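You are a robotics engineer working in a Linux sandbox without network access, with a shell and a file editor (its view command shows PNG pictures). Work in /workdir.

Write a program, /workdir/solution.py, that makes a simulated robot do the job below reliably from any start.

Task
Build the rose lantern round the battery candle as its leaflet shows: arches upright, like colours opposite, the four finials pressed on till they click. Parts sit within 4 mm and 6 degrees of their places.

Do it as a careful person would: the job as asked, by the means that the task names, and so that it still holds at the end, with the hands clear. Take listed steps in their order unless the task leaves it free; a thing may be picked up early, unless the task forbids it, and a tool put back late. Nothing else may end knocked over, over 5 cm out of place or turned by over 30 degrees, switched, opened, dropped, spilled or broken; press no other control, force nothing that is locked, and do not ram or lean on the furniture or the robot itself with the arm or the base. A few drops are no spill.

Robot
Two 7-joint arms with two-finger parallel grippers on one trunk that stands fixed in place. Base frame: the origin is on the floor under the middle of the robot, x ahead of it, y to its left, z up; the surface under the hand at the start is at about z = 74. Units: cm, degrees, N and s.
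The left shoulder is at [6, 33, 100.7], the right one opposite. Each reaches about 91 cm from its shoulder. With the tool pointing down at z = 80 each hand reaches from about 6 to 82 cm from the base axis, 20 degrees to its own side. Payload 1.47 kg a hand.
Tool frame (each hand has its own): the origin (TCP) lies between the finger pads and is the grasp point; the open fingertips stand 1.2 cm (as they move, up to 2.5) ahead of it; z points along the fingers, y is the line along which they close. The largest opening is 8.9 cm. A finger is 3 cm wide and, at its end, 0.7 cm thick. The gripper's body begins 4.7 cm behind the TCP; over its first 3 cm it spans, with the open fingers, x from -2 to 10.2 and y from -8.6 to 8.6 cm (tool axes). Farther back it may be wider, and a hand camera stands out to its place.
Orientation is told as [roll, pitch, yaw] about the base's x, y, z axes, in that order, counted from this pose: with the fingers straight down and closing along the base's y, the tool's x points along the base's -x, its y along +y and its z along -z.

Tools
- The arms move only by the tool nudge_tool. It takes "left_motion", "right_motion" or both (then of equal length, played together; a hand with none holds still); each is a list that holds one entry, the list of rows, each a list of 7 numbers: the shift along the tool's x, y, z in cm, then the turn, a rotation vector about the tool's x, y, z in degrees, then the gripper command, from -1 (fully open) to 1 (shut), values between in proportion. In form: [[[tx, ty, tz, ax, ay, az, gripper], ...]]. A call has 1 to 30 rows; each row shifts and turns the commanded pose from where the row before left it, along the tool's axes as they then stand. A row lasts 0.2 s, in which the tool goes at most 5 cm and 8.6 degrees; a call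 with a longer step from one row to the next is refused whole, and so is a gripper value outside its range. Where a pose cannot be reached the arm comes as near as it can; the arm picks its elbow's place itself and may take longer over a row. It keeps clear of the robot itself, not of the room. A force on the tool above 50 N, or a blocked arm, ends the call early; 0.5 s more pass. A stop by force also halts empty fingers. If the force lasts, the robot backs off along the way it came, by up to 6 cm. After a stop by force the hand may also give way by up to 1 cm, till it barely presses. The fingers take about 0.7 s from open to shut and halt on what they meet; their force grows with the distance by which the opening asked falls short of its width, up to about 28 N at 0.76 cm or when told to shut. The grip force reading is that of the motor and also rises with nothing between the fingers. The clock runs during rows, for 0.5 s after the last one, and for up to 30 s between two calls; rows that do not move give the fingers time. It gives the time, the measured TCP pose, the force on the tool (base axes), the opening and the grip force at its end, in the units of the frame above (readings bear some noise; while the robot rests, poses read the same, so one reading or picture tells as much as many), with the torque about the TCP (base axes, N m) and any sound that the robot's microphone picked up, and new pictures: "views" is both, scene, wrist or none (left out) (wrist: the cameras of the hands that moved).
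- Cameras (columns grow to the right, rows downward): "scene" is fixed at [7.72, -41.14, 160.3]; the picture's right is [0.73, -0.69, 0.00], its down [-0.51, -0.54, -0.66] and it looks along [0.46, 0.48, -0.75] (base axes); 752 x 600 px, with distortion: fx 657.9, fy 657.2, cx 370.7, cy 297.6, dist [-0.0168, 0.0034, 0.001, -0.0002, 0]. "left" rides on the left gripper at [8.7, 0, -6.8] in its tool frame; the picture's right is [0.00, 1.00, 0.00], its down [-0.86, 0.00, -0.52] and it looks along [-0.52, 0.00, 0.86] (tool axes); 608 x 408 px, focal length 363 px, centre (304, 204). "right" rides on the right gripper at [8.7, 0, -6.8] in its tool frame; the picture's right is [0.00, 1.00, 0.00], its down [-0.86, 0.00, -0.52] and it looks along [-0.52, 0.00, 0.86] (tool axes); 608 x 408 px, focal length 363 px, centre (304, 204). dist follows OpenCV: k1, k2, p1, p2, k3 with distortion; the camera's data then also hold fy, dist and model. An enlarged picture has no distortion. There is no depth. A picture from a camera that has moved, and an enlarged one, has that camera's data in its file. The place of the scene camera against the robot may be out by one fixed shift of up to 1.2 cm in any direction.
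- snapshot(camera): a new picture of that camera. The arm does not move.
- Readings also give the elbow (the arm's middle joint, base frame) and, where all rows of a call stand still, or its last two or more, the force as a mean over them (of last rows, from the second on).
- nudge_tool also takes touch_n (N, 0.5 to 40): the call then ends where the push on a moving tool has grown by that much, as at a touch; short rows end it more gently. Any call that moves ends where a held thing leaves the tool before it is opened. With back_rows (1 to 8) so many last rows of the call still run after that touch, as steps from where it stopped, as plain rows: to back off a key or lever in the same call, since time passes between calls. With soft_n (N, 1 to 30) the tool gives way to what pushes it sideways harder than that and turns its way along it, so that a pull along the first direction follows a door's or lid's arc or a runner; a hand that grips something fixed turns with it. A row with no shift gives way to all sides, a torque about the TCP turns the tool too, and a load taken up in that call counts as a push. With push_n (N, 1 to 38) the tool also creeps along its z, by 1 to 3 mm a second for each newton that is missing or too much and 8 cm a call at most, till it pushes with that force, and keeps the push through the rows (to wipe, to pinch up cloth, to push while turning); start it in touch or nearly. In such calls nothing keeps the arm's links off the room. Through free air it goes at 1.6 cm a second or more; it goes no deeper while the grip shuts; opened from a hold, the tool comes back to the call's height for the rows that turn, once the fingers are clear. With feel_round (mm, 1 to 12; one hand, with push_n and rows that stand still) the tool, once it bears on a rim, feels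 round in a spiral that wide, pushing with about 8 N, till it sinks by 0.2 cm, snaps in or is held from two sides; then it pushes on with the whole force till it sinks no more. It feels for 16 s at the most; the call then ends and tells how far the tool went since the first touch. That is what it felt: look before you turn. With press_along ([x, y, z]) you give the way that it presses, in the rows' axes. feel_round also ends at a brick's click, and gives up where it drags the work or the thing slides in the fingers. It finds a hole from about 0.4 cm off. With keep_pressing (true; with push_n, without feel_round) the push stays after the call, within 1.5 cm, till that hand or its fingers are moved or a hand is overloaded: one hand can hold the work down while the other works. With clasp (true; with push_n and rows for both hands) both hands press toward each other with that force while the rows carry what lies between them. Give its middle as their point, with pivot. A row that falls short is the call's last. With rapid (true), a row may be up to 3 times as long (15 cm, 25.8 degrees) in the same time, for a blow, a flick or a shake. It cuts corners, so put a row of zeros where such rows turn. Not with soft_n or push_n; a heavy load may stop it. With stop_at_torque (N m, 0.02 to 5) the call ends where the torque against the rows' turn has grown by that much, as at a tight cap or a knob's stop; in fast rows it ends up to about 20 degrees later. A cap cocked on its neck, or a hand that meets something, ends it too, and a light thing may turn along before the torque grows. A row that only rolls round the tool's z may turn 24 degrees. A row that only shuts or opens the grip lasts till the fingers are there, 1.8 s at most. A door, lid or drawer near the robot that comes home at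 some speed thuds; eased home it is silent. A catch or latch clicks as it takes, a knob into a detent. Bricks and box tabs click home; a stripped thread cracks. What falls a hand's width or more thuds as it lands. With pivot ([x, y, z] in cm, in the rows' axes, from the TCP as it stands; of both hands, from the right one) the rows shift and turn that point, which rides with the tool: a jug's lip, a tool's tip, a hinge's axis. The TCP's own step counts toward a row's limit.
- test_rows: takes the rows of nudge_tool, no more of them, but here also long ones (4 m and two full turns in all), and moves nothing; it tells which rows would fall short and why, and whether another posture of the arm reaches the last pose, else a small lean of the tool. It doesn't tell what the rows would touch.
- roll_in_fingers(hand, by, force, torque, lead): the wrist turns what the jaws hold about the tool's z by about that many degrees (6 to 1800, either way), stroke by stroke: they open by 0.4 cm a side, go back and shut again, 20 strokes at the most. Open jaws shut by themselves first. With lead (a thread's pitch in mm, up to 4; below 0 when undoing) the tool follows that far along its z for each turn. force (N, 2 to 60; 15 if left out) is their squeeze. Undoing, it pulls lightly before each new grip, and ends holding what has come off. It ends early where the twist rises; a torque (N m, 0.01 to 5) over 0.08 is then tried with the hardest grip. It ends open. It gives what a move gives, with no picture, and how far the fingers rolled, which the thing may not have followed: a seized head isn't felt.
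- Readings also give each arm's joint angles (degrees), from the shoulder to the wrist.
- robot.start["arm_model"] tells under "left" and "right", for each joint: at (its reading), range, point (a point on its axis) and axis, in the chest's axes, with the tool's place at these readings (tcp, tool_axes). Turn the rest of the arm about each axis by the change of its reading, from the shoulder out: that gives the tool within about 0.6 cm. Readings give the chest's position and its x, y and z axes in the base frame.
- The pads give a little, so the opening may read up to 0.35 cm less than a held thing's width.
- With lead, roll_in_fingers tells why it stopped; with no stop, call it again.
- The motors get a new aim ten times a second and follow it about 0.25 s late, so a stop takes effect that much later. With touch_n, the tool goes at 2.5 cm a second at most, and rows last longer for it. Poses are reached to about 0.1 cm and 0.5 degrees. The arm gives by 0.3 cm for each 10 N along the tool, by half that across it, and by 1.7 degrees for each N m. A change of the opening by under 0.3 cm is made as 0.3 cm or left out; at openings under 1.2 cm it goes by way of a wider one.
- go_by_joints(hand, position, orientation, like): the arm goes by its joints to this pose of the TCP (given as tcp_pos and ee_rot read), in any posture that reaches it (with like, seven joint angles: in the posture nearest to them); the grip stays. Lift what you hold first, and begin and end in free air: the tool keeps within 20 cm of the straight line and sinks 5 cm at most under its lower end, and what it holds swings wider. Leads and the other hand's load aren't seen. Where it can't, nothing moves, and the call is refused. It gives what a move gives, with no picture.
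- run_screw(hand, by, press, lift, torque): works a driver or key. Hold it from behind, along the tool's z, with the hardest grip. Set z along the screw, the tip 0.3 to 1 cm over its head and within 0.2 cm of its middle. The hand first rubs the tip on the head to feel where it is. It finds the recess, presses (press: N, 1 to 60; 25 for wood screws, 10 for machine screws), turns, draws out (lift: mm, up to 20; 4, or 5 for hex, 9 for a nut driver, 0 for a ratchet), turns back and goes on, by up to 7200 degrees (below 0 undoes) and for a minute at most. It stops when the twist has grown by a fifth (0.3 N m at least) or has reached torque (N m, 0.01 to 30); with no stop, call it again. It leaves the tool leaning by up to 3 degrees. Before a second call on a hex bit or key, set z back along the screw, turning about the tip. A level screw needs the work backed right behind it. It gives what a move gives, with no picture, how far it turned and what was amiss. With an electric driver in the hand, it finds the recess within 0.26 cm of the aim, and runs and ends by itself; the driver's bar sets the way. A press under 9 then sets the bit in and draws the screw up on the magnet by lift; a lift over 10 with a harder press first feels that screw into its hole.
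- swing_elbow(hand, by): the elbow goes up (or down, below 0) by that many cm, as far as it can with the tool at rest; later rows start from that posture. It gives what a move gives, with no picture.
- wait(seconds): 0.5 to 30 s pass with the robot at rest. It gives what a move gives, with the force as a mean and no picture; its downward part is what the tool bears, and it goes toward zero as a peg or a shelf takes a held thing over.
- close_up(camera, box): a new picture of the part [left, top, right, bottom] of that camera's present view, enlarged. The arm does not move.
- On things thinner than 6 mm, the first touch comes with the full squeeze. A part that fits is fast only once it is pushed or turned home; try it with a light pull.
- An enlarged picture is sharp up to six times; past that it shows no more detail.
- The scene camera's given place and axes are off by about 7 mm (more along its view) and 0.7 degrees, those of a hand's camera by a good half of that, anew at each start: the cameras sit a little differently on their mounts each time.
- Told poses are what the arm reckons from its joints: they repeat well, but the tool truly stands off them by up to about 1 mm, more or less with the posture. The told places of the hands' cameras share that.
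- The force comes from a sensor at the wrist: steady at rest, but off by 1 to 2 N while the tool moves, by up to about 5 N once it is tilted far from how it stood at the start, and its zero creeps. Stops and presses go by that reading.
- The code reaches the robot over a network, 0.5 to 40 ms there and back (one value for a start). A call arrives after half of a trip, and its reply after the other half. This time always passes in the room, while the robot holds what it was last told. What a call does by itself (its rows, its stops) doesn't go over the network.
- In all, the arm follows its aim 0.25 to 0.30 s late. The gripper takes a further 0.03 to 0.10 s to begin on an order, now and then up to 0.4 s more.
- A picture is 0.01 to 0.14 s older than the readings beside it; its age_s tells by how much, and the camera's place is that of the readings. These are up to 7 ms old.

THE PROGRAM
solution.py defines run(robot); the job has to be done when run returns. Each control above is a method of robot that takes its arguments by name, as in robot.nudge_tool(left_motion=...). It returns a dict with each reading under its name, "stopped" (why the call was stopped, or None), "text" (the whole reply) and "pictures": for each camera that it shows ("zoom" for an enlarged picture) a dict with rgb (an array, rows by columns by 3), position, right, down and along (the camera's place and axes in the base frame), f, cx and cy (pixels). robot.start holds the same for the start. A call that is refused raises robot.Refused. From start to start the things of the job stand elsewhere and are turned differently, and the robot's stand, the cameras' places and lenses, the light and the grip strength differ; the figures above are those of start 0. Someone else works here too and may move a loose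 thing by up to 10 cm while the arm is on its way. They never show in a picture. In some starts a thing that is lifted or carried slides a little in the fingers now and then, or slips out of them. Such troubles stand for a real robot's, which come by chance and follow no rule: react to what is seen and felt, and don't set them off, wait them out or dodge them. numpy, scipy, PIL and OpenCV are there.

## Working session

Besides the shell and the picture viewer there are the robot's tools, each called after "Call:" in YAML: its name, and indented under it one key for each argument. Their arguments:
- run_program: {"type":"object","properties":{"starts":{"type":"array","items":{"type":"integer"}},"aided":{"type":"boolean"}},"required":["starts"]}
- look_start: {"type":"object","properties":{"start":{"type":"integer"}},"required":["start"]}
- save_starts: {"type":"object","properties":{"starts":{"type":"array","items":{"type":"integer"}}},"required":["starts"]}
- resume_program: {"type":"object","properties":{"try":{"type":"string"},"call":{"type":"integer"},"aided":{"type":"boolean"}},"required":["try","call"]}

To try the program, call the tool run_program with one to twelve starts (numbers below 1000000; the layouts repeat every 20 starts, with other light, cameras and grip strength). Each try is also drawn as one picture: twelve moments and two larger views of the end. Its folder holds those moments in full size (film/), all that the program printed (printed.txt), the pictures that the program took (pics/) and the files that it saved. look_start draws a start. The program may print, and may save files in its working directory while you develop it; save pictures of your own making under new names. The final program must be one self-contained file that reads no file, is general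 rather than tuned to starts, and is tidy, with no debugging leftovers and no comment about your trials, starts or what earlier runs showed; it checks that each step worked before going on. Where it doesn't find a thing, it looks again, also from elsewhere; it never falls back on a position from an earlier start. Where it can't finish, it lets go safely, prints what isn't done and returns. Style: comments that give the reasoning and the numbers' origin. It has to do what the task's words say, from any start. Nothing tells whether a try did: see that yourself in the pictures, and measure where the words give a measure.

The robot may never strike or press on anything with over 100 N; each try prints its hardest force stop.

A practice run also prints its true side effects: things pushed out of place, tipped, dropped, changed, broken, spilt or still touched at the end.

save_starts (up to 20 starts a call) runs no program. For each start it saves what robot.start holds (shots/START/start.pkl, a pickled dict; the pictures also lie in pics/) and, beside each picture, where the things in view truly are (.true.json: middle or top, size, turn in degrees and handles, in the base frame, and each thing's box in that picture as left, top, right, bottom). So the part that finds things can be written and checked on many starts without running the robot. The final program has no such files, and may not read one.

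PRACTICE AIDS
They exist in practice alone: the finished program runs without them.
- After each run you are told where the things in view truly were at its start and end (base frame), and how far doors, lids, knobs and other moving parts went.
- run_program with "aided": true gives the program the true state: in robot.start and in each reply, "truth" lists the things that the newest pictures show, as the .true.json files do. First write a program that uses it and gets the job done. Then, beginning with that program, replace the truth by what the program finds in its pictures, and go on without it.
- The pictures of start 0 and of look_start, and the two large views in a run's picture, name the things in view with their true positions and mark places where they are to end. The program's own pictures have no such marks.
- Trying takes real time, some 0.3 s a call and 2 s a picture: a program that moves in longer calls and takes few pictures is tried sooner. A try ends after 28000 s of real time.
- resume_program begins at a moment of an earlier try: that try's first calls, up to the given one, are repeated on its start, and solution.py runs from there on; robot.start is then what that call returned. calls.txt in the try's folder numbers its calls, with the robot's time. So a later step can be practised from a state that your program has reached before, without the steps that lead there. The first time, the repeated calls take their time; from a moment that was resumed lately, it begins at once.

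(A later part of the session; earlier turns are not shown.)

```bash
cd /workdir && cat src/d_vision.py
```

```text
# ---------------------------------------------------------------- seeing

def first_hit(eye, points, boxes):
    """Where the way from the eye (0) to each point (1) first meets a box. Boxes shrink a hair to show their faces."""
    result = np.full(len(points), np.inf)
    for pose, half in boxes:
        start, way = (eye - pose.p) @ pose.R, (points - eye) @ pose.R + 1e-9
        a, b = (0.02 - half - start) / way, (half - 0.02 - start) / way
        enter, leave = np.minimum(a, b).max(1), np.maximum(a, b).min(1)
        result = np.where((enter < leave) & (leave > 0), np.minimum(result, enter), result)
    return result


def hidden(eye, points, boxes):
    return first_hit(eye, points, boxes) < 1


class View:
    """A picture of a hand's camera."""

    def __init__(self, picture, hand, hands):
        u, _, v = np.linalg.svd(np.stack([picture["right"], picture["down"], picture["along"]], 1))
        self.told, self.hand = Pose(picture["position"], u @ v), hand
        self.f, self.centre = picture["f"], np.array([picture["cx"], picture["cy"]]) - 0.5
        self.rgb = picture["rgb"].astype(np.float32)
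        self.size = np.array(self.rgb.shape[1::-1])
        self.slack = np.zeros(6)    # what the arm stands off its reading in this posture
        self.hands = [(h.pose @ box, half) for h in hands for box, half in hand_boxes(h.opening, h is not hand)]
        self.masks = {}

    @property
    def camera(self):
        off = self.hand.mount + self.slack
        return self.told @ Pose(off[:3], from_rotvec(off[3:]))

    def pixels(self, points):
        seen = self.camera.inverse().at(points)
        return self.centre + self.f * seen[..., :2] / np.maximum(seen[..., 2:], 0.1)

    def on_level(self, pixels, z):
        """Where the rays of these pixels meet that height."""
        camera, flat = self.camera, (np.asarray(pixels) - self.centre) / self.f
        rays = np.concatenate([flat, np.ones_like(flat[..., :1])], -1) @ camera.R.T
        return camera.p + rays * (z - camera.p[2]) / np.minimum(rays[..., 2:], -0.01)

    def shows(self, points, boxes=()):
        uv = self.pixels(points)
        return (uv > 3).all(1) & (uv < self.size - 4).all(1) & ~hidden(self.camera.p, points, [*self.hands, *boxes])

    def mask(self, colour):
        """1 where the picture has that colour. Bounds lie midway between the kit's measured hues and saturations."""
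        if not self.masks:
            balanced = cv2.GaussianBlur(self.rgb, (0, 0), 0.8) * self.hand.balance.astype(np.float32)
            hue, sat, value = cv2.split(cv2.cvtColor(balanced, cv2.COLOR_RGB2HSV))
            r, g, b = cv2.split(balanced / np.maximum(value, 1)[..., None])
            hue = wrap(hue)
            grid = np.stack(np.meshgrid(*(np.arange(2, n, 4) for n in self.size)), -1)
            free = ~hidden(self.camera.p, self.on_level(grid, TABLE).reshape(-1, 3), self.hands)
            free = cv2.erode(free.reshape(grid.shape[:2]).astype(np.uint8), np.ones((3, 3)))
            self.masks = {name: mask.astype(np.float32) for name, mask in dict(
                free=cv2.resize(free, tuple(self.size), interpolation=cv2.INTER_NEAREST),
                teal=(r - b < -0.05) & (g - b > -0.07) & (sat < 0.22) & (value > 85),
                dark=(value < 102) & (sat < 0.25),
                pale=(value > 112) & (sat < 0.24) & (r - b > -0.04) & (r - g < 0.11),
                wax=(value > 55) & (sat < 0.26) & (r - b > -0.01) & (r - g < 0.16),    # pale, but also in shade
                white=(value > 115) & (sat < 0.24) & (r - b > -0.03) & (r - g < 0.11),
                cream=(value > 100) & (sat < 0.26) & (r - b > 0.04) & (r - g < 0.11),
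                pink=(np.abs(hue + 12) < 18) & (sat > 0.13) & (sat < 0.42) & (value > 70),
                wood=(np.abs(hue - 35) < 12) & (sat > 0.22) & (sat < 0.62) & (value > 40),
                gold=(np.abs(hue - 43) < 9) & (sat > 0.47) & (value > 45),
                brass=(np.abs(hue - 42) < 16) & (sat > 0.12) & (value > 30),    # gold, but also in glare and shade
                red=(np.abs(hue + 9) < 14) & (sat > 0.45),
                green=(np.abs(hue - 150) < 22) & (sat > 0.27) & (value < 130)).items()}
        return self.masks[colour]


def sample(image, pixels):
    return cv2.remap(image, pixels.astype(np.float32), None, cv2.INTER_LINEAR)


class Freedom:
    """Parts that move as one in a fit, by about so many cm and degrees along and about a frame's axes."""

    def __init__(self, parts, shift, swing, frame=None):
        self.parts, self.frame = parts, frame or parts[0].pose
        self.sigma = np.r_[shift, np.radians(swing)]
        self.moved = np.zeros(6)

    def move(self, by):
        frame = self.frame @ Pose(by[:3], from_rotvec(by[3:]))
        for part in self.parts:
            part.pose = frame @ self.frame.inverse() @ part.pose
        self.frame, self.moved = frame, self.moved + by


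def any_way(part, play):
    """Freedom for all of a part's corners to move by about so many cm."""
    half = np.ptp(part.shape.corners(), axis=0) / 2
    swing = np.degrees(play / np.maximum(np.roll(half, 1), np.roll(half, 2)))
    return Freedom([part], [play] * 3, swing * [1, 1, 0.01 if part.shape in ROUND else 1], Pose(part.middle, part.pose.R))


class Edges:
    """A part's edges in one view: the contrast along short lines across them, and how poses would shift them."""
    STEPS = np.arange(-24, 25)
    SPAN = 18    # steps that make up the reach

    def __init__(self, view, part, freedom, boxes, reach):
        camera, frame = view.camera, freedom.frame
        edges = part.shape.edges(part.pose.inverse().at(camera.p))
        points, ways = part.pose.at(edges[:, :3]), edges[:, 3:] @ part.pose.R.T
        racked = part.shape in RACKED and lean(part.pose) < 6    # then its foot may be hidden in a slot
        shown = view.shows(points, boxes) & (points[:, 2] > racked * (TABLE + RACK_TOP)) \
            & (np.abs((unit(points - camera.p) * ways).sum(1)) < 0.99)
        points, ways, self.part, self.count = points[shown], ways[shown], part, shown.sum()
        if not self.count:
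            return
        self.at, seen = view.pixels(points), camera.inverse().at(points)
        along = unit(view.pixels(points + 0.01 * ways) - self.at)
        self.across = along[:, ::-1] * [1, -1]
        self.scale = view.f / np.median(seen[:, 2])    # pixels per cm
        self.step = max(reach * self.scale, 2.2) / self.SPAN
        lines = self.at[:, None] + self.step * self.STEPS[:, None] * self.across[:, None]
        image = cv2.GaussianBlur(view.rgb, (0, 0), max(0.6 * self.step, 0.4))
        profile = np.mean([sample(image, lines + k * max(self.step, 1) * along[:, None]) for k in range(-2, 3)], 0)
        width = max(0.6 / self.step, 1.0)
        slope = ndimage.gaussian_filter1d(profile, width, axis=1, order=1, mode="nearest")
        self.contrast = np.linalg.norm(slope, axis=2) * width * 2.5    # about the height of a sharp step
        # An edge counts only with the part's colour beside it, and a faint one nearly as much as a strong one.
        own = ndimage.maximum_filter1d(sample(view.mask(part.shape.colour), lines + 0), 2 * int(3 * width) + 1)
        self.merit = (0.25 + 0.75 * own) * self.contrast / (self.contrast + 10)
        self.merit *= ((lines > 1) & (lines < view.size - 2)).all(2)
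        pull = np.c_[self.across, -(self.across * seen[:, :2]).sum(1) / seen[:, 2]] * view.f / seen[:, 2:]
        self.by_camera = -np.c_[pull, np.cross(seen, pull)]
        pull = pull @ camera.R.T @ frame.R
        self.by_part = np.c_[pull, np.cross(frame.inverse().at(points), pull)]

    def score(self, moves, of_camera):
        shifts = moves @ (self.by_camera if of_camera else self.by_part).T
        k = np.clip(np.rint(shifts / self.step), self.STEPS[0], self.STEPS[-1]).astype(int)
        return self.merit[np.arange(self.count), k - self.STEPS[0]].sum(1)

    def nearest(self):
        """How many pixels each edge lies off the model, and that edge's merit."""
        c, rows = self.contrast, np.arange(self.count)
        peaks = self.merit[:, 1:-1] * (c[:, 1:-1] >= c[:, :-2]) * (c[:, 1:-1] > c[:, 2:])
        k = (peaks * np.exp(-(self.STEPS[1:-1] / self.SPAN) ** 2)).argmax(1) + 1
        a, b, d = c[rows, k - 1], c[rows, k], c[rows, k + 1]
        fine = np.clip(0.5 * (a - d) / np.minimum(a - 2 * b + d, -1e-6), -1, 1)
        return (self.STEPS[k] + fine) * self.step, peaks[rows, k - 1]


def search(edges, so_far, sigma, breadth, of_camera=False):
    """The small move that lays the most of these edges on the pictures': random tries, ever closer round the best."""
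    chance, best, spread = np.random.default_rng(0), np.zeros(6), sigma * breadth
    for _ in range(5 if edges else 0):
        moves = np.vstack([best, best + spread * chance.standard_normal((700, 6))])
        merit = sum(e.score(moves, of_camera) for e in edges) / sum(e.count for e in edges)
        best = moves[(merit - 0.004 * (((so_far + moves) / sigma) ** 2).sum(1)).argmax()]
        spread = spread * 0.55
    return best


def fit(views, freedoms, others=(), reach=0.8, slack=0.03, calibrate=False):
    """Moves the parts till their edges lie on those in the pictures; gives the share of edges found, by part and freedom.

    A search within the reach (cm) finds the right edges, then robust least squares settles on them.
    slack is how far each camera may stand off its reading; with calibrate its mount is fitted too.
    """
    parts = [part for freedom in freedoms for part in freedom.parts]
    slack = np.outer(np.broadcast_to(slack, len(views)), [1, 1, 1, 1 / 35, 1 / 35, 1 / 35])    # 35 cm: a usual lever

    def measure(chosen, within, seen=views):
        boxes = [box for part in {*parts, *others} for box in part.boxes(solid=True)]
        found = [(i, j, Edges(view, part, freedom, boxes, within)) for i, view in enumerate(seen)
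                 for j, freedom in enumerate(chosen) for part in freedom.parts]
        return [entry for entry in found if entry[2].count]

    # A view with much slack is first laid onto what the others show.
    firm = [view for view, play in zip(views, slack) if play[0] < 0.1]
    for seen, within in [(firm, reach)] * (len(firm) < len(views)) + [(views, reach), (views, reach / 2.5)]:
        for freedom in freedoms:
            edges = [entry[2] for entry in measure([freedom], within, seen)]
            freedom.move(search(edges, freedom.moved, freedom.sigma, within / reach))
        for view, play in zip(views, slack):
            if view not in firm:
                edges = [entry[2] for entry in measure(freedoms, within, [view])]
                view.slack += search(edges, view.slack, play, within / reach, of_camera=True)

    mount = [0.4] * 3 + [0.008] * 3 if calibrate else [1e-6] * 6    # the mount's stated error
    sigma = np.concatenate([*(freedom.sigma for freedom in freedoms), *slack, mount])
    for within in (0.3, 0.2, 0.12, 0.07) if calibrate else (0.14, 0.08, 0.06):
        entries = measure(freedoms, within)
        if not entries:
            return dict.fromkeys((*parts, *freedoms), 0.0)
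        rows = []
        for i, j, e in entries:
            J = np.zeros((e.count, len(sigma) // 6, 6))
            J[:, j], J[:, len(freedoms) + i], J[:, -1] = e.by_part, e.by_camera, e.by_camera
            off, merit = e.nearest()
            merit = merit * min(np.sqrt(40 / e.count), 1)    # the points of one part err together
            rows.append(np.c_[J.reshape(e.count, -1), off, merit, np.full(e.count, e.step * e.SPAN)])
        rows = np.vstack(rows)
        J, (off, merit, span) = rows[:, :-3], rows[:, -3:].T
        so_far = np.concatenate([f.moved for f in freedoms] + [v.slack for v in views] + [views[0].hand.mount * calibrate])
        change = np.zeros(len(sigma))
        for tolerance in (0.8, 0.5, 0.35, 0.25):
            weight = (merit / (0.2 * span) / (1 + ((off - J @ change) / (tolerance * span)) ** 2)) ** 2 / 2
            change = np.linalg.solve(J.T @ (J * weight[:, None]) + np.diag(sigma ** -2.0),
                                     J.T @ (weight * off) - so_far / sigma ** 2)
        change = change.reshape(-1, 6)
        for freedom, by in zip(freedoms, change):
            freedom.move(by)
        for view, by in zip(views, change[len(freedoms):]):
            view.slack += by
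        views[0].hand.mount += change[-1]

    tally = {key: np.array([0.0, 4.0]) for key in (*parts, *freedoms)}    # what hardly shows gets a low share
    for _, j, e in measure(freedoms, 0.1):
        off, merit = e.nearest()
        for key in (e.part, freedoms[j]):
            tally[key] += ((np.abs(off) < 0.6 + 0.035 * e.scale) & (merit > 0.3)).sum(), e.count
    return {key: found / count for key, (found, count) in tally.items()}


# ---------------------------------------------------------------- finding

CELL = 0.25    # the maps' grain
UNSEEN = [(Pose([60, 0, TABLE]), np.array([42, 120, 17.0])),    # what may stand on the table,
          (Pose([95, 0, TABLE]), np.array([15, 120, 28.0]))]    # and along its back
GROUND = np.stack(np.meshgrid(np.arange(20, 96, CELL), np.arange(-62, 52, CELL), [0.0], indexing="ij"), -1)[:, :, 0]


def map_index(points):
    """Column and row in a map."""
    return (points - GROUND[0, 0])[..., 1::-1] / CELL


def level_map(views, colour, heights):
    """For each spot over the table, the share of the looks at these heights that show the colour."""
    hits, looks = 0, 1e-3
    for view, z in itertools.product(views, heights):
        uv = view.pixels(GROUND + z * Z)
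        hits = hits + sample(view.mask(colour) * view.mask("free"), uv)
        looks = looks + sample(view.mask("free"), uv)
    return (hits / looks).astype(np.float32)


def mean_at(level, offsets):
    """The map's mean over these offsets from each spot."""
    k = np.rint(np.asarray(offsets)[:, :2] / CELL).astype(int)
    half = np.abs(k).max()
    kernel = np.zeros((2 * half + 1,) * 2, np.float32)
    np.add.at(kernel, tuple((k + half).T), 1 / len(k))
    return cv2.filter2D(level, -1, kernel, borderType=cv2.BORDER_CONSTANT)


def best_spots(scores, yaws, least, apart, z):
    """Upright poses at the peaks of score maps (one for each yaw), the best first."""
    scores = np.array(scores)
    top, poses = scores.max(0), []
    while top.max() > least and len(poses) < 12:
        # The middle of the peak's plateau.
        i = np.unravel_index(top.argmax(), top.shape)
        p = GROUND[(top > top[i] - 0.03) & (flat_distance(GROUND, GROUND[i]) < 1.2)].mean(0)
        poses.append(upright(p + z * Z, yaws[scores[:, i[0], i[1]].argmax()]))
        top[flat_distance(GROUND, p) < apart] = 0
    return poses


def find_squares(views, z, half, window):
    """Dark squares whose top is at that height, with a window, without one, or either (None)."""
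    dark, yaws = level_map(views, "dark", [z]), np.arange(0, 90, 5)
    side = np.c_[np.ones(9), np.linspace(-1, 1, 9), np.zeros(9)]
    rims = [np.vstack([side @ turn(Z, yaw + a).T for a in (0, 90, 180, 270)]) for yaw in yaws]
    middle = mean_at(dark, circle(2.6))
    odd = 0 if window is None else 0.6 * (middle if window else 1 - middle)
    return best_spots([mean_at(dark, rim * (half - 0.5)) - 0.7 * mean_at(dark, rim * (half + 0.7)) - odd
                       for rim in rims], yaws, 0.35, 9, z)


def find_crowns(views):
    return [pose.moved(-CROWN_THICK * Z) for pose in find_squares(views, TABLE + RAIL_TOP + CROWN_THICK, 6, True)]


def find_candles(views):
    z = TABLE + TRAY_FLOOR
    pale = level_map(views, "pale", [z + CANDLE_BODY - 0.3])
    return best_spots([mean_at(pale, circle(1.4)) - 1.5 * mean_at(pale, circle(2.8))], [0], 0.4, 4, z)


def find_posts(views):
    z = TABLE + RACK_FLOOR
    wood = level_map(views, "wood", z + np.array([3, 5, 7, 9, 11])) - 0.3 * level_map(views, "wood", [z + 15])
    return best_spots([mean_at(wood, circle(0.4)) - mean_at(wood, circle(2.6))], [0], 0.4, 3.5, z)


def find_panels(views, colour):
    """The plain rim of a panel: its top and, lower down, its two sides."""
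    z, yaws = TABLE + RACK_FLOOR, np.arange(0, 180, 4)
    top, sides = level_map(views, colour, [z + PANEL_HIGH - 0.5]), level_map(views, colour, z + np.array([4, 6, 8]))
    top = 0.6 * top - 0.3 * level_map(views, colour, [z + PANEL_HIGH + 2])
    ways = [turn(Z, yaw)[:, 0] for yaw in yaws]
    return best_spots([mean_at(top, np.outer(np.linspace(-3.6, 3.6, 15), way))
                       + 0.4 * mean_at(sides, np.outer([-3.6, 3.6], way)) for way in ways], yaws, 0.33, 6, z)


def find_finials(views):
    """Only their places: which way they point takes a closer look."""
    gold = level_map(views, "gold", [TABLE + 1.1])
    return best_spots([mean_at(gold, circle(0.45)) - 0.8 * mean_at(gold, circle(1.9))], [0], 0.45, 1.6, TABLE)


def find_patches(views, colour, z, but=()):
    """The map's spots [n, 3] of each patch of that colour that is bigger than a hand, outside those boxes."""
    level = level_map(views, colour, [z]) > 0.3
    for pose, half in but:
        level &= (np.abs(pose.inverse().at(GROUND)) > half)[..., :2].any(-1)
    level = cv2.morphologyEx(level.astype(np.uint8), cv2.MORPH_OPEN, np.ones((3, 3)))
    labels, count = ndimage.label(cv2.morphologyEx(level, cv2.MORPH_CLOSE, np.ones((5, 5))))
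    return [spots for spots in (GROUND[labels == i + 1] for i in range(count)) if len(spots) * CELL ** 2 > 45]


def keep_to_table(views):
    """Blanks what lies beyond the table's edges: the floor has the posts' colour."""
    table = np.zeros(GROUND.shape[:2], np.float32)
    spots = np.vstack([GROUND[0, :1], *find_patches(views, "teal", TABLE)])
    cv2.fillConvexPoly(table, cv2.convexHull(map_index(spots[1:] if len(spots) > 1 else spots).astype(np.int32)), 1)
    for view in views:
        pixels = np.stack(np.meshgrid(*map(np.arange, view.size)), -1)
        view.mask("free")[:] *= sample(table, map_index(view.on_level(pixels, TABLE)))


def box_round(spots, high):
    (x, y), size, yaw = cv2.minAreaRect(spots[:, :2].astype(np.float32))
    return upright([x, y, TABLE + high / 2], yaw), np.r_[size, high] / 2


def leaflet_box(spots):
    """The leaflet's board is 42 cm wide and 30 long, and leans back by about 30 degrees from the patch's near side."""
    hull = cv2.convexHull(spots[:, :2].astype(np.float32), clockwise=False)[:, 0]
    hull = cv2.approxPolyDP(hull[:, None], 0.8, True)[:, 0]
    a, b = max(zip(hull, np.roll(hull, -1, 0)), key=lambda side: side[0][1] - side[1][1] - side[0][0])
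    foot, half = upright(np.r_[a, TABLE], heading(a - b) - 90), np.array([3, 22, 16])
    along = foot.inverse().at(spots)
    along = along[along[:, 0] < 6, 1]
    return foot @ Pose(0 * Z, turn(Y, 26)) @ Pose([half[0], (along.min() + along.max()) / 2, half[2]]), half


def find_scenery(views, rack_at):
    """Boxes for what stands about (leaflet, rack, shirts, the tray's rim), and for the rack's and tray's floors."""
    boxes, floors = [], []
    for spots in find_patches(views, "pink", TABLE + RAIL_TOP):
        pose, half = box_round(spots, RAIL_TOP)
        if np.abs(half[:2] - 12).max() < 2.5:    # the tray is 25 by 23 cm
            floors.append(box_round(spots, TRAY_FLOOR))
            for axis, s in itertools.product((X, Y), (-1, 1)):
                boxes.append((pose @ Pose(s * axis * (half - 0.3)), half * (1 - axis) + 0.3 * axis))
    shirts = [box_round(spots, 6.5) for spots in find_patches(views, "cream", TABLE + 0.5, floors)
              if flat_distance(spots.mean(0), rack_at) > 20 and spots[:, 0].min() < 66]
    white = find_patches(views, "white", TABLE + 0.5, floors + shirts)
    boards = [leaflet_box(spots) for spots in white if spots[:, 0].min() > 60 and np.ptp(spots[:, 1]) > 28]
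    rack = [spots for spots in white if flat_distance(spots.mean(0), rack_at) < 15]    # the panels' shade may split it
    if rack:
        boxes.append(box_round(np.vstack(rack), RACK_TOP - TOUCHABLE))
        floors += [box_round(np.vstack(rack), high) for high in (RACK_FLOOR, RACK_TOP)]
    return boxes + shirts + (boards or UNSEEN[1:]), floors


def finial_pose(view, near, floor):
    """The finial nearest to that spot, standing or lying, whichever outline covers its gold best; or None."""
    scale = view.f / np.linalg.norm(near - view.camera.p)
    grain = min(16 / scale, 1)    # 16 px a cm are enough here
    gold = cv2.resize(view.mask("gold") * view.mask("free"), None, fx=grain, fy=grain, interpolation=cv2.INTER_AREA)
    gold = ndimage.binary_fill_holes(cv2.morphologyEx(gold, cv2.MORPH_CLOSE, np.ones((5, 5))) > 0.5)
    labels, count = ndimage.label(gold)
    blobs = [(np.argwhere(labels == i + 1)[:, ::-1].mean(0), labels == i + 1) for i in range(count)]
    blobs = [(view.on_level((at + 0.5) / grain - 0.5, floor + 0.9), at, blob) for at, blob in blobs
             if blob.sum() > 1.2 * (scale * grain) ** 2]
    if not blobs:
        return None
    spot, at, blob = min(blobs, key=lambda entry: flat_distance(entry[0], near))
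    rings = np.array([circle(r) + z * Z for r, z in FINIAL.lathes[0]])
    best = (0.7, None)
    for pose in [upright(spot - 0.9 * Z)] + [lying(FINIAL, upright(spot - 0.9 * Z, yaw)) for yaw in range(0, 360, 10)]:
        for _ in range(2):    # the second time with the outline's middle on the blob's
            outline, uv = np.zeros(blob.shape, np.uint8), (view.pixels(pose.at(rings)) + 0.5) * grain - 0.5
            for pair in np.concatenate([uv[:-1], uv[1:]], 1):
                cv2.fillConvexPoly(outline, cv2.convexHull(np.rint(16 * pair).astype(np.int32)), 1, cv2.LINE_8, 4)
            middle = np.argwhere(outline)[:, ::-1].mean(0) if outline.any() else at
            pose = pose.moved(spot - view.on_level((middle + 0.5) / grain - 0.5, spot[2]))
        overlap = (blob & (outline > 0)).sum() / (blob | (outline > 0)).sum()
        best = max(best, (overlap, pose), key=lambda entry: entry[0])
    return best[1]


class Evidence:
    """What the pictures say about a stray part's pose: colour that no known thing accounts for speaks for it."""
    GRAIN = 2    # pixels

    def __init__(self, views, shape, known, scenery):
        self.shape, self.views, self.maps = shape, views, []
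        self.solids = [box for part in known for box in part.boxes(solid=True)] + scenery
        for view in views:
            size = tuple(view.size // self.GRAIN)
            flat = (self.GRAIN * np.stack(np.meshgrid(*map(np.arange, size)), -1) + 0.5 - view.centre) / view.f
            rays = view.camera.at(np.c_[flat.reshape(-1, 2), np.ones(np.prod(size))])

            def depth(boxes):
                return np.minimum(first_hit(view.camera.p, rays, boxes), 99).reshape(size[::-1]).astype(np.float32)

            maps = {"depth": depth(self.solids + view.hands)}
            for colour, _, _ in shape.spots:
                # Known parts of that colour, printed things and the robot may show it too.
                alike_ = [box for part in known for box in part.boxes() if colour in LOOKS[part.shape]]
                alike_ += [box for box in scenery if box[1][2] > 3 or colour == "pale"] + view.hands
                known_ = depth([(pose, half + 0.2) for pose, half in alike_]) < 99
                mask, free = (cv2.resize(view.mask(c), size, interpolation=cv2.INTER_AREA) for c in (colour, "free"))
                maps[colour] = ((2 * mask - 1 - mask * known_) * free).astype(np.float32)
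            self.maps.append(maps)

    def at(self, points, colour, blur):
        """From -1 (not that colour) to 1, over all views; hidden points count as 0. blur is in cm."""
        total, seen = 0, 0.7
        for view, maps in zip(self.views, self.maps):
            local = view.camera.inverse().at(points).astype(np.float32)
            uv = (view.centre - 0.5 + view.f * local[..., :2] / np.maximum(local[..., 2:], 0.1)) / self.GRAIN
            image = cv2.GaussianBlur(maps[colour], (0, 0), blur * view.f / self.GRAIN / (view.camera.p[2] - TABLE))
            shown = sample(maps["depth"], uv) > local[..., 2] - 0.5
            total, seen = total + shown * sample(image, uv), seen + shown
        return total / seen

    def score(self, p, R, blur):
        total, weights = 0, 0
        for colour, weight, spots in self.shape.spots:
            points = spots @ R.transpose(0, 2, 1) + p[:, None]
            total = total + (weight * self.at(points, colour, blur) - 3 * np.maximum(TABLE - points[..., 2], 0)).sum(1)
            weights += abs(weight) * len(spots)
        return total / weights

    def poses(self, near=None, reach=9):
        """Likely poses: many random ones through spots of its colour, each climbing on its own while the worst drop out."""
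        chance, (colour, _, spots) = np.random.default_rng(0), self.shape.spots[0]
        space = GROUND[::2, ::2].reshape(-1, 3) + (TABLE + np.r_[0.3:4:0.7, 4.5:16:1.2])[:, None, None] * Z
        space = space[:, slice(None) if near is None else flat_distance(space[0], near) < reach]
        hull = np.hstack([self.at(layer, colour, 0.15) for layer in np.array_split(space, 4, axis=1)])
        seeds = space[hull > max(0.6 * hull.max(), 0.2)]
        if not len(seeds):
            return []
        n, middle = 6000, spots.mean(0)
        # Mostly it rests on one of its faces.
        R = Rotation.from_euler("zyz", chance.integers(0, 4, (n, 3)) * 90 + chance.uniform(0, 90, (n, 3)) * [0, 0, 1],
                                degrees=True).as_matrix()
        R = from_rotvec(chance.normal(0, 1, (n, 3)) * chance.choice([0, 0.15, 0.6], (n, 1))) @ R
        p = chance.choice(seeds, n) - (R @ chance.choice(spots, n)[..., None])[..., 0]
        best = np.argsort(-self.score(p, R, 0.4))[:90]
        p, R, size = p[best], R[best], np.linalg.norm(spots - middle, axis=1).max()
        for step in np.geomspace(0.9, 0.07, 22):
            moves = chance.normal(0, step, (len(p), 30, 6))
            moves[:, 0] = 0
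            turned = from_rotvec(moves[..., 3:].reshape(-1, 3) / size).reshape(len(p), -1, 3, 3) @ R[:, None]
            if 0.15 < step < 0.4:    # end for end, since the ends differ but little
                turned[:, 1:3] = R[:, None] @ [turn(X, 180), turn(Y, 180)]
                moves[:, 1:3] = 0
            moved = (p + R @ middle)[:, None] + moves[..., :3] - turned @ middle
            score = self.score(moved.reshape(-1, 3), turned.reshape(-1, 3, 3), max(step / 2, 0.1)).reshape(len(p), -1)
            kept = np.argsort(-score.max(1))[:max(int(0.9 * len(p)), 12)]
            p, R = moved[kept, score.argmax(1)[kept]], turned[kept, score.argmax(1)[kept]]
        return [Pose(*pose) for pose in zip(p, R)]

    def merit(self, pose):
        return self.score(pose.p[None], pose.R[None], 0.1)[0]

    def likeliest(self, poses):
        """The best three that differ and, since its ends differ but little in colour, the best one end for end."""
        kept, top = [], self.shape.corners()[:, 2].max() * Z
        for pose in sorted(poses, key=lambda pose: -self.merit(pose)):
            if all(np.linalg.norm(pose.at([0 * Z, top]) - other.at([0 * Z, top]), axis=1).max() > 0.6 for other in kept):
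                kept.append(pose)
        return kept[:3] + [pose @ Pose(top, turn(X, 180)) for pose in kept[:1] if self.shape is not CROWN]
```

```bash
cd /workdir && cat src/f_cell.py
```

```text
# ---------------------------------------------------------------- what stands where

KIT = {CANDLE: 1, POST: 4, RED: 2, GREEN: 2, CROWN: 1, FINIAL: 4}
TABLE_BOX = (Pose([60, 0, TABLE - TOUCHABLE - 10]), np.array([42, 120, 10.0]))
SHELF_BOX = (Pose([100, 0, 140]), np.array([22, 120, 20.0]))

SHOULDER = POST_SHOULDER - SOCKET_DEEP    # the crown's seat, over the plinth's top
SIDES = [Pose(R @ (4.5 * Y), R) for R in (turn(Z, a) for a in (0, 90, 180, 270))]
PLACES = {CANDLE: [Pose(-RECESS_DEEP * Z)],
          POST: [Pose(corner - SOCKET_DEEP * Z) for corner in CORNERS],
          RED: SIDES,
          GREEN: SIDES,
          CROWN: [Pose(SHOULDER * Z)],
          FINIAL: [Pose(corner + (SHOULDER + CROWN_THICK) * Z) for corner in CORNERS]}


def opposite(pairs):
    """Whether, of these (part, place), the panels of one colour and only those face each other."""
    panels = [(part.shape, slot.p) for part, slot in pairs if part.shape in PANELS]
    return all((a is b) == (flat_distance(p, -q) < 1) for (a, p), (b, q) in itertools.combinations(panels, 2))


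class Cell:
    """The robot and what it knows of the table."""

    def __init__(self, robot):
        self.robot, self.reply, self.clicks = robot, robot.start, 0
        self.hands = []
        self.hands += [Hand(self, "left"), Hand(self, "right")]
        self.scenery, self.floors, self.rails, self.bare = UNSEEN, [], [], None
        self.plinth, self.rack_at = None, None
        self.loose, self.mounted = [], {}    # mounted: each part's place in the plinth's frame

    def note(self, reply):
        self.reply = reply
        self.clicks += any(sound in str(reply.get("heard")) for sound in ("snap", "click"))
        return reply

    def lantern(self):
        return [self.plinth, *self.mounted] if self.plinth else []

    def parts(self, but=None):
        return [part for part in self.lantern() + self.loose if part is not but]

    def obstacles(self, but=None):
        """The rails' boxes cover both ways that they may run; for a part within them, touch has to tell."""
        among = but and clearance(np.r_[but.middle[:2], TABLE, 0][None], self.rails) < 0
        return [TABLE_BOX, SHELF_BOX, *self.scenery, *self.rails * (not among),
                *(box for part in self.parts(but) for box in part.boxes())]

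    def floor_at(self, p, near=TABLE):
        """Of the level tops under and over a spot, the one nearest to that height."""
        boxes = self.floors + self.rails + [box for part in self.lantern() for box in part.boxes() if box[1].min() > 0.35]
        tops = [pose.p[2] + half[2] for pose, half in boxes if (np.abs(pose.inverse().at(p)) < half)[:2].all()]
        return min(tops, key=lambda z: abs(z - near), default=TABLE)

    def open_places(self, shape):
        taken = [slot for part, slot in self.mounted.items() if PLACES[part.shape] is PLACES[shape]]
        return [slot for slot in PLACES[shape] if all(flat_distance(slot.p, other.p) > 1 for other in taken)]

    def seats(self, part):
        """Every pose in the plinth's frame that the part may take."""
        return [seat for slot in self.open_places(part.shape) for seat in alike(part.shape, slot)
                if opposite([(part, slot), *self.mounted.items()])]

    def seat_of(self, part):
        """The seat that the part is in, or None. A finial may still sit high on its pin."""
        for seat in self.seats(part):
            off = (self.plinth.pose @ seat).inverse() @ part.pose
            if flat_distance(off.p, 0) < 0.6 and abs(off.p[2]) < (0.9 if part.shape is FINIAL else 0.35) \
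                    and (lean(off) if part.shape in ROUND else angle_of(off.R)) < 6:
                return seat
        return None

    def level_pose(self, part):
        """The exact standing or lying pose on a known floor that the part's pose amounts to; None if it is propped up."""
        pose, middle, low = part.pose, part.middle, part.corners()[:, 2].min()
        floor = self.floor_at(middle, low)
        if stands(pose):    # by its top, which is what gets gripped
            level = upright(np.r_[(2 * middle - pose.p)[:2], floor], pose.yaw)
        else:
            level = lying(part.shape, upright(np.r_[middle[:2], floor], heading(pose.R[:, 2])))
        return level if angle_of(pose.R.T @ level.R) < 5 and abs((level.p - pose.p)[2]) < 0.5 else None

    def resting(self, part):
        """The freedom of a part at rest. On a floor it can only slide and turn; a panel leans by 2 degrees in its slot."""
        level = self.level_pose(part)
        if not level:
            return any_way(part, 0.12)
        part.pose = level
        if not stands(level):
            return Freedom([part], [0.3, 0.3, 0.03], [0.1, 0.4, 5], upright(part.middle, heading(level.R[:, 2])))
        swing = [2 if part.shape in PANELS else 0.3, 0.3, 0.01 if part.shape in ROUND else 5]
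        return Freedom([part], [0.3, 0.3, 0.03], swing, Pose(2 * part.middle - level.p, level.R))

    def put_lantern(self, pose):
        self.plinth.pose = upright(np.r_[pose.p[:2], TABLE + PLINTH_HIGH], pose.yaw)
        for part, slot in self.mounted.items():
            part.pose = self.plinth.pose @ slot

    def lantern_freedom(self, rise=0.08):
        """The lantern stands level on the table; it only seems to rise and lean by what an arm is off its reading."""
        self.put_lantern(self.plinth.pose)
        return Freedom(self.lantern(), [0.2, 0.2, rise], [0.15, 0.15, 1.0])

    def begin(self):
        """Both hands go up, back from the leaflet, and into the posture that the plans assume."""
        for hand in self.hands:
            hand.go(hand.aim.at_height(max(hand.aim.p[2], 104)), 3)
            hand.go(Pose([min(hand.aim.p[0], 40), hand.aim.p[1], 106], hand.aim.R), 3)
        for hand in sorted(self.hands, key=lambda hand: -abs(hand.aim.p[1])):
            hand.rest()

    def look_round(self, round_):
        """Three pictures from each empty hand, 40 cm over the table; from other places in each round."""
        views, (dx, dy) = [], [(0, 0), (2, 5), (-2, -6), (3, -3)][round_ % 4]
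        strip = GROUND[(np.abs(GROUND[..., 0] - 38) < 6) & (np.abs(GROUND[..., 1]) < 30)][::7] + TABLE * Z
        for hand in self.hands:
            if hand.load:
                continue
            hand.other.rest()
            hand.grip(FULL_OPEN)
            own = []
            for x, y, yaw, tilt in ((51, 3, -25, 33), (58, 25, 0, 40), (46, 29, 0, 27)):
                hand.travel(Pose([x + dx, (y + dy) * hand.sign, 104], tool_axes(180 + yaw * hand.sign, tilt)))
                own.append(hand.look())
            # The strip along the table's near edge is mostly bare: its colour tells the camera's cast and gain.
            table = [sample(view.rgb, view.pixels(strip)[None])[0][view.shows(strip)] for view in own]
            hand.balance = np.array([135, 150, 150]) / np.median(np.vstack(table), 0)
            views += own
        keep_to_table(views)
        return views

    def calibrate(self, hand):
        """Finds how the camera sits on its mount: only the right answer shows the plinth in one place from all sides."""
        hand.other.rest()
        self.put_lantern(self.plinth.pose)
        p, views = self.plinth.pose.p, []
        outward = heading(p - hand.arm.shoulder)
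        for yaw, tilt, away in ((0, 35, 17), (75, 12, 12), (115, 25, 19), (-115, 25, 19), (-75, 12, 12), (0, 5, 11)):
            # Nearest to the wished view among those in reach and clear of things; the plinth shows between the fingers.
            choices = [(more + 2 * far, Pose(p - (away + far) * R[:, 2] - 2 * R[:, 0], R))
                       for more in (0, 10, 20, 30) for far in (0, 3, 6, 10)
                       for R in [tool_axes(outward + 180 + yaw * (1 - more / 50), tilt + more * (tilt < 30))]]
            tools = [tool for _, tool in choices]
            cost = effort(hand, tools, hand.balls() + [0, 0, 0, 1.5], 0, self.obstacles()) + [c / 10 for c, _ in choices]
            with contextlib.suppress(NoWay):
                hand.travel_to_best(tools, cost)
                views.append(hand.look(self.plinth.corners()))
        if len(views) < 3:
            raise NoWay(f"the {hand.side} hand can't get round the plinth")
        poses = []
        for view in views:    # each on its own first, since the mount may be out by more than the edges' spacing
            part = Part(PLINTH, self.plinth.pose)
            if fit([view], [Freedom([part], [0.6, 0.6, 0.2], [0.4, 0.4, 2])], self.loose, reach=1.5)[part] < 0.5:
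                raise Trouble("the plinth isn't where it was")
            poses.append(part.pose)
        # In each view, mount and plinth together must account for the offset seen.
        A = np.vstack([np.hstack([view.camera.R, -np.eye(3, 2)]) for view in views])
        b = np.concatenate([self.plinth.pose.p - pose.p for pose in poses])
        x = np.linalg.solve(A.T @ A + np.diag([0.02] * 3 + [0.001] * 2), A.T @ b)
        hand.mount[:3] += x[:3]
        self.plinth.pose = upright(self.plinth.pose.p + np.r_[x[3:], 0], poses[0].yaw)
        share = fit(views, [self.lantern_freedom(0.01)], self.loose, reach=0.3, calibrate=True)[self.plinth]
        if share < 0.7:
            raise Trouble(f"the {hand.side} camera's views of the plinth don't agree")
        hand.calibrated = True

    def verified(self, views, freedom, reach=1.2):
        """Fits parts that move as one in the three views that show them best; gives the share of their edges found."""
        first, corners = freedom.parts[0], freedom.parts[0].corners()
        best = sorted(views, key=lambda v: flat_distance(v.camera.p, corners.mean(0)) / 60 - v.shows(corners).mean())[:3]
        for view in best:
            view.slack[:] = 0
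        return fit(best, [freedom], self.parts(first), reach=reach, slack=0.08)[freedom]

    def find_plinth(self, views):
        """By the plinth's top or, once that is covered, by the crown's; what is mounted tells which way round."""
        crown = [slot for part, slot in self.mounted.items() if part.shape is CROWN]
        top = TABLE + PLINTH_HIGH
        poses = find_squares(views, top + crown[0].p[2] + CROWN_THICK, 6, True) if crown \
            else find_squares(views, top, 6.5, None if self.mounted else False)
        before, best = self.plinth, (0.4, None)
        self.plinth = None
        for pose in poses[:3] + ([before.pose] if before else []):
            for turned in alike(PLINTH, pose.at_height(top)) if self.mounted else [pose]:
                parts = [Part(PLINTH, turned)] + [Part(part.shape, turned @ slot) for part, slot in self.mounted.items()]
                share = self.verified(views, Freedom(parts, [0.5, 0.5, 0.05], [0.1, 0.1, 3]))
                if before:
                    share += 0.03 * np.cos(np.radians(turned.yaw - before.pose.yaw))
                best = max(best, (share, parts[0].pose), key=lambda entry: entry[0])
        self.plinth = before
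        if best[1] is None:
            raise Trouble("the plinth isn't to be seen")
        self.plinth = before or Part(PLINTH, None)
        self.put_lantern(best[1])

    def missing(self, shape):
        return KIT[shape] - sum(part.shape is shape for part in self.parts())

    def find_loose(self, views):
        """Of each kind, the likeliest parts that stand as they do in the rack or the tray; gives the doubtful ones."""
        finders = {POST: (find_posts, [0.7, 0.7, 12], 0.55),
                   RED: (lambda views: find_panels(views, "red"), [2, 0.5, 3], 0.45),
                   GREEN: (lambda views: find_panels(views, "green"), [2, 0.5, 3], 0.45),
                   CROWN: (find_crowns, [0.5, 0.5, 3], 0.55),
                   CANDLE: (find_candles, [0.3, 0.3, 1], 0.55)}
        first, before, self.loose, shares = self.bare is None, [part for part in self.loose if part.sure], [], {}
        for shape, (finder, swing, least) in finders.items():
            poses = finder(views) + [part.pose for part in before if part.shape is shape] if self.missing(shape) else []
            found = [Part(shape, pose) for pose in poses if self.in_the_open(pose.p) and lean(pose) < 4]
            shares.update({part: self.verified(views, Freedom([part], [0.4, 0.4, 0.15], swing)) for part in found})
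            for part in sorted(found, key=lambda part: -shares[part]):
                # At a new place after a mishap, it may only look like one that stands there.
                part.sure = first or shares[part] > 0.8 or any(
                    other.shape is shape and flat_distance(other.middle, part.middle) < 1 for other in before)
                if shares[part] > least and part.sure and self.missing(shape) and all(
                        flat_distance(part.middle, other.middle) > 1.5 for other in self.loose):
                    self.loose.append(part)
            if shape is GREEN:
                if first and len(self.loose) < 3:
                    raise Trouble("the rack isn't to be seen")
                self.rack_at = np.mean([part.pose.p for part in self.loose], 0) if first else self.rack_at
                self.scenery, self.floors = find_scenery(views, self.rack_at)
        for part in self.loose:
            if part.shape is CROWN and self.floor_at(part.pose.p) > TABLE and abs(part.pose.p[2] - TABLE - RAIL_TOP) < 0.4:
                self.rails = [(part.pose.at_height(TABLE), np.array([*half, RAIL_TOP])) for half in ((3.3, 6.4), (6.4, 3.3))]
            part.sure = bool(self.level_pose(part))
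        flames = [part.pose.p for part in self.parts() if part.shape is CANDLE]
        spots = [pose.p for pose in find_finials(views)
                 if self.in_the_open(pose.p) and all(flat_distance(pose.p, p) > 2 for p in flames)]
        self.loose += [Part(FINIAL, upright(np.r_[p[:2], self.floor_at(p)]), False) for p in spots[:self.missing(FINIAL)]]
        return [part for part in shares if not part.sure]

    def find_stray(self, views, shape, near=None, guesses=()):
        """The likeliest part of that kind that no known one accounts for, however it lies; or None."""
        evidence = Evidence(views, shape, self.parts(), self.scenery)
        seats = [self.plinth.pose @ slot for slot in self.open_places(shape)]
        best = (0.7, None)    # its share of edges found and its colours' merit, together
        for pose in evidence.likeliest([*guesses, *seats, *evidence.poses(near)]):
            part = Part(shape, plainest(shape, pose), False)
            merit = self.verified(views, any_way(part, 0.3), 0.8) + evidence.merit(part.pose)
            part.pose = plainest(shape, part.pose)
            best = max(best, (merit, part), key=lambda entry: entry[0])
        return best[1]

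    def in_the_open(self, p):
        """Not a mounted part, nor a picture on the leaflet or the rose on the shirt."""
        if self.mounted and np.abs(self.plinth.pose.inverse().at(p)[:2]).max() < 6.5:
            return False
        tall = [(pose, half) for pose, half in self.scenery if half[2] > 3 and self.scenery is not UNSEEN]
        return all(clearance(np.r_[p[:2], z, 0][None], tall) > 0 for z in TABLE + np.arange(1, 26, 3))
```

```bash
cd /workdir && sed -n 1,250p src/g_job.py
```

```text
# ---------------------------------------------------------------- handling

PIN = POST_LONG - POST_SHOULDER
# How far over its seat a part meets the opening that it has to find, and from how high it is lined up.
MOUTH = {CANDLE: RECESS_DEEP, POST: SOCKET_DEEP, RED: SHOULDER, GREEN: SHOULDER, CROWN: PIN, FINIAL: PIN - CROWN_THICK}
HOVER = {shape: mouth + (PIN + 0.4 if shape in PANELS else 0.9) for shape, mouth in MOUTH.items()}


class Handler(Cell):
    """The single moves: looking closely, taking, setting in, setting down, pressing and dragging."""

    def send(self, tools, cost_for, opening):
        """Sends the hand that has it easier to the best of these poses; gives the hand and that pose's index."""
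        costs = {hand: cost_for(hand) for hand in self.hands}
        hand = min(costs, key=lambda hand: costs[hand].min())
        hand.other.rest()
        hand.grip(opening)
        return hand, hand.travel_to_best(tools, costs[hand])

    def close_views(self, part):
        """Close pictures of a part and 2 cm round it, each from another side."""
        spot, boxes = part.middle, [box for other in self.parts(part) for box in other.boxes()]
        points = np.vstack([part.corners() + by for by in circle(2, 90)])
        away = 4 + np.linalg.norm(points - spot, axis=1).max()
        turns = list(itertools.product(range(0, 360, 30), (0, 15, 30, 45), (0, 7)))
        tools = [Pose(spot - (away + more) * R[:, 2] - 1.5 * R[:, 0], R)
                 for yaw, tilt, more in turns for R in [tool_axes(yaw, tilt)]]
        eyes = np.array([tool.at(CAMERA_AT) for tool in tools])
        wish = np.array([abs(tilt - 20) / 30 + more / 5 + 5 * hidden(eye, part.corners(), boxes).mean()
                         for (_, tilt, more), eye in zip(turns, eyes)])
        efforts = {hand: effort(hand, tools, hand_balls(FULL_OPEN) + [0, 0, 0, 1.5], 0, self.obstacles())
                   for hand in self.hands}
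        for _ in range(3):
            hand, best = self.send(tools, lambda hand: efforts[hand] + wish, FULL_OPEN)
            yield hand.look(points)
            efforts[hand.other] += 2
            wish += 0.2 * np.maximum(40 - np.degrees(np.arccos(np.clip(unit(eyes - spot) @ unit(eyes[best] - spot), -1, 1))), 0)

    def examine(self, part):
        """Finds out just how a part lies. For a finial on a level floor one picture is enough."""
        rough, spot, views = part.pose, part.middle, []
        for view in self.close_views(part):
            views.append(view)
            if part.shape is FINIAL and len(views) == 1:
                part.pose = finial_pose(view, spot, self.floor_at(spot, spot[2] - 1)) or rough
                if part.pose is not rough and fit(views, [self.resting(part)], self.parts(), reach=0.3)[part] > 0.5:
                    part.sure = True
                    return
        self.loose.remove(part)
        if flat_distance(spot, self.plinth.pose.p) < 9:
            self.verified(views, self.lantern_freedom(), 0.8)
        found = self.find_stray(views, part.shape, spot, [rough])
        self.loose.append(part)
        if not found:
            raise Trouble(f"the {part.name} isn't where it was seen")
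        part.pose, part.sure = found.pose, True

    @staticmethod
    def way_back(part, grip):
        """How far the hand has to back off for its fingertips to clear the part."""
        return max(finger_tip(grip.opening) - grip.pose.inverse().at(part.shape.corners())[:, 2].min() + 1.3, 4)

    def pick(self, hand, part, pose, grip):
        """Looks once more from just short of the part, takes it and lifts it clear (of the rack's 1.4 cm slots, too)."""
        part.pose, back = pose, self.way_back(part, grip)
        hand.other.rest()
        hand.grip(grip.opening)
        for _ in range(3):
            before = levelled(part.pose) @ grip.pose
            hand.travel(backed_off(before, back))
            if fit([hand.look(part.corners())], [self.resting(part)], self.parts())[part] < 0.5:
                part.sure = False
                raise Trouble(f"the {part.name} isn't where it was seen")
            tool = levelled(part.pose) @ grip.pose
            if np.linalg.norm(tool.p - before.p) < 0.5 and angle_of(tool.R.T @ before.R) < 6:
                break
        start, end = backed_off(tool, back - 1), backed_off(tool, 0.8 * grip.by_edges)
        touched = hand.follow(between(hand.aim, start, 0.4) + between(start, end, 0.4), touch_n=7)
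        if touched and np.linalg.norm(hand.pose.p - tool.p) > 0.45:
            hand.go(backed_off(tool, back))
            hand.shunned.append((tool, 0.7))
            raise NoWay(f"the fingers met something on their way to the {part.name}")
        if grip.by_edges and not touched:    # 2 mm edges are only caught with the fingertips right on the floor
            hand.go(backed_off(tool, -0.6), 0.06, touch_n=3)
        trace(hand, tool)
        hand.grip(0)
        trace(hand, tool)
        taken = hand.pose
        if max(grip.width - 0.4, 0.08) < hand.opening < grip.width + 0.3:
            self.loose.remove(part)
            hand.load, hand.held = part, grip
            hand.hold = Pose((taken.inverse() @ tool).p * [1, 0, 1]) @ grip.pose.inverse()
            lifted = [tool.moved(up * Z) for up in np.arange(2.6, 14, 0.5)]
            free = clearance(carried(part.shape.balls_at(hand.hold), lifted), self.obstacles()) > 0.8
            if not hand.go(lifted[free.argmax()], 0.5, touch_n=12):
                return
            hand.go(taken, 0.5, touch_n=12)    # it is caught on something
            hand.load = None
            self.loose.append(part)
        part.sure = False
        hand.shunned.append((tool, 0.7))
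        hand.grip(grip.opening)
        hand.go(backed_off(tool, back))
        raise Trouble(f"the fingers didn't get the {part.name}")

    def release(self, hand):
        part = hand.load
        part.pose, part.sure, hand.load = hand.pose @ hand.hold, False, None
        self.loose.append(part)
        hand.grip(hand.held.opening)
        hand.go(backed_off(hand.aim, self.way_back(part, hand.held)), 1.0)

    def set_down(self, hand, targets, extra=0.0):
        """Puts the held part on the easiest of these places."""
        tools = [target @ hand.hold.inverse() for target in targets]
        cost = effort(hand, tools, hand.held.balls, 3, self.obstacles()) + extra
        goal = tools[hand.travel_to_best([tool.moved(3 * Z) for tool in tools], cost)]
        if not hand.go(goal.moved(0.8 * Z), 0.3, touch_n=5):
            hand.go(goal.moved(-0.4 * Z), 0.06, touch_n=3)
        trace(hand, goal)
        self.release(hand)

    @staticmethod
    def in_hand(hand, play, slid):
        """The pads fix a part across them; along them it may have turned, or slid down."""
        across, shape = hand.pose.R[:, 1], hand.load.shape
        hand.load.pose = (hand.pose @ hand.hold).moved(slid * (across[2] * across - Z))
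        firm = shape in RACKED and hand.held in STANDING_GRIPS[shape]    # flat faces on the whole pads
        along = 0.3 * play + 0.15 * (shape in PANELS)    # a panel was only seen edge-on before the grip
        return Freedom([hand.load], [along, 0.04, 0.3 * play], [0.3 if firm else 1, 4 * play, 0.4], hand.pose @ Pose(Z))

    def observe(self, hand, points):
        """Brings the other hand's camera to where it sees the held part from the side."""
        other, across, target = hand.other, hand.pose.R[:, 1], points.mean(0)
        best = 1.0 if hand.load.shape in RACKED else 0.7    # the fingers hide a small part from straight across
        tools, costs = [], []
        for bearing, slope, away in itertools.product(range(0, 360, 15), (38, 50, 60), (25, 32, 40)):
            R = tool_axes(bearing + 180, slope - 69)    # the target shows 10 degrees above the picture's middle
            eye = target + away * turn(Z, bearing) @ turn(Y, -slope) @ X
            facing = abs(turn(Z, bearing)[:, 0] @ across)
            if facing > 0.4:
                tools.append(Pose(eye - R @ CAMERA_AT, R))
                costs.append(4 * abs(best - facing) + slope / 30 + away / 15)
        cost = effort(other, tools, other.balls() + [0, 0, 0, 1.6], 1, self.obstacles()) + costs
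        cost[other.gap_to_other(tools, other.arm.solve(tools)[0]) < 6] = np.inf
        with contextlib.suppress(NoWay):
            other.travel_to_best(tools, cost)
            return True
        return False

    def measure(self, hand, views):
        """Fits the held part and the lantern together; true if the part has slid, which has to fit clearly better."""
        part, start, fits = hand.load, self.plinth.pose, []
        for play, slid in ((0.2, 0), (1, 0), (1, 0.8), (1, 1.6), (1, 2.4)):
            self.plinth.pose = start
            for view in views:
                view.slack[:] = 0
            lantern = self.lantern_freedom()
            shares = fit(views, [lantern, self.in_hand(hand, play, slid)], self.loose, slack=[0.04, 0.15][:len(views)])
            fits.append((shares[part] + shares[lantern] - 0.1 * play - 0.03 * slid, shares[lantern], shares[part],
                         part.pose, self.plinth.pose))
            if shares[part] > 0.85:
                break
        best = max(fits, key=lambda entry: entry[0])
        _, built, held, pose, plinth = best
        self.put_lantern(start)
        if built < 0.45:
            raise Trouble("the lantern isn't where it was seen")
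        if held < 0.3:
            raise Trouble(f"the {part.name} can't be made out in the fingers")
        hand.hold, self.plinth.pose = hand.pose.inverse() @ pose, plinth
        return best is not fits[0]

    def line_up(self, hand, seat, watch):
        """Measures the held part against the lantern in the same pictures and corrects, till they agree.

        From the hand's own camera a slide along the line of sight doesn't show; where that matters, the other one watches.
        """
        part, shape, watched = hand.load, hand.load.shape, None
        mouth = np.vstack([CORNERS * 1.25, CORNERS * 1.25 + PIN * Z]) + (seat.p[2] + MOUTH[shape]) * Z
        for _ in range(5):
            part.pose = hand.pose @ hand.hold
            points = np.vstack([part.corners(), self.plinth.pose.at(mouth)])
            if watch and watched is None:
                watched = self.observe(hand, points)
            watch = self.measure(hand, [h.look(points) for h in (hand, hand.other)[:1 + bool(watched)]])
            if watch and watched is None:
                continue
            goal = self.plinth.pose @ seat @ hand.hold.inverse()
            over = goal.moved(HOVER[shape] * Z)
            if np.linalg.norm(over.p - hand.pose.p) < 0.3 and angle_of(over.R.T @ hand.pose.R) < 1:
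                break
            hand.go(over, 0.5, touch_n=8)
        return goal

    @staticmethod
    def lower(hand, goal, mouth):
        """Lowers the part till it touches, slowly where it may; gives its height over the goal."""
        entry = goal.moved((mouth - 0.5) * Z)
        with contextlib.suppress(NoWay):
            if not hand.go(goal.moved((mouth + 0.5) * Z), 0.3, touch_n=6):
                hand.go(entry, 0.07, touch_n=5)
            # Fits are finer than the arm moves. A part that sits up on a chamfer is led round under 4 N till it slips in.
            for radius in (0.12, 0.2, 0.3):
                if 0.25 < hand.pose.p[2] - entry.p[2] < 0.8:
                    trace(hand, goal)
                    hand.bear([entry, *(entry.moved(by) for by in circle(radius, 30)), entry.moved(radius * X), entry])
            if hand.pose.p[2] < entry.p[2] + 0.25 and (mouth < 2 or not hand.go(goal.moved(0.4 * Z), 0.3, touch_n=7)):
                hand.go(goal.moved(-0.65 * Z), 0.08, touch_n=5)
        trace(hand, goal)
        return hand.pose.p[2] - goal.p[2]

    def mount(self, hand, meant=None):
        """Sets the held part into an open place, into the meant one if it can."""
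        part, shape, short, seats = hand.load, hand.load.shape, hand.held.short, self.seats(hand.load)
        tools = [self.plinth.pose @ seat @ hand.hold.inverse() for seat in seats]
        unmeant = [20 * (meant is not None and flat_distance(seat.p, meant.p) > 1) for seat in seats]
        # The first look is from 2 cm higher if that is in reach: the part may have slid down in the fingers.
        rises = (HOVER[shape] + 2, HOVER[shape])
        cost = np.hstack([effort(hand, [tool.moved(short * Z) for tool in tools], hand.held.balls, rise - short,
                                 self.obstacles()) + unmeant - 2 * rise for rise in rises])
        hand.other.rest()
        seat = seats[hand.travel_to_best([tool.moved(rise * Z) for rise in rises for tool in tools], cost) % len(seats)]
        clicks, awkward = self.clicks, shape in (*PANELS, CROWN) or hand.held not in STANDING_GRIPS[shape]
        for attempt in range(3):
            goal = self.line_up(hand, seat, awkward or attempt > 0)
            if self.lower(hand, goal.moved(short * Z), MOUTH[shape] - short) < (0.7 if shape is FINIAL else 0.3):
                break
            hand.go(goal.moved(HOVER[shape] * Z), 0.5)
        else:
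            raise Trouble(f"the {part.name} doesn't go in")
        if shape is FINIAL:
            hand.press()
        self.release(hand)
        # One more picture. If that leaves a doubt, or a finial hasn't clicked, the part gets a close look next.
        part.pose = self.plinth.pose @ seat
        view = hand.look(np.vstack([self.plinth.corners(), part.corners()]))
        share = fit([view], [self.lantern_freedom(), Freedom([part], [0.1] * 3, [1, 1, 1.5])], self.loose)[part]
        if self.clicks > clicks if shape is FINIAL else share > 0.5 and self.seat_of(part):
            self.count_in(part, seat)

    def count_in(self, part, seat):
        self.loose.remove(part)
        self.mounted[part] = seat

    def touch_top(self, part, spots, then=0 * Z):
        """Sets shut fingertips on the handiest of these spots on a part, such that they can move on by so much."""
        turns = [(spot, tilt, tool_axes(yaw, tilt)) for spot in spots for tilt in (0, 15, 30) for yaw in range(0, 360, 45)]
```

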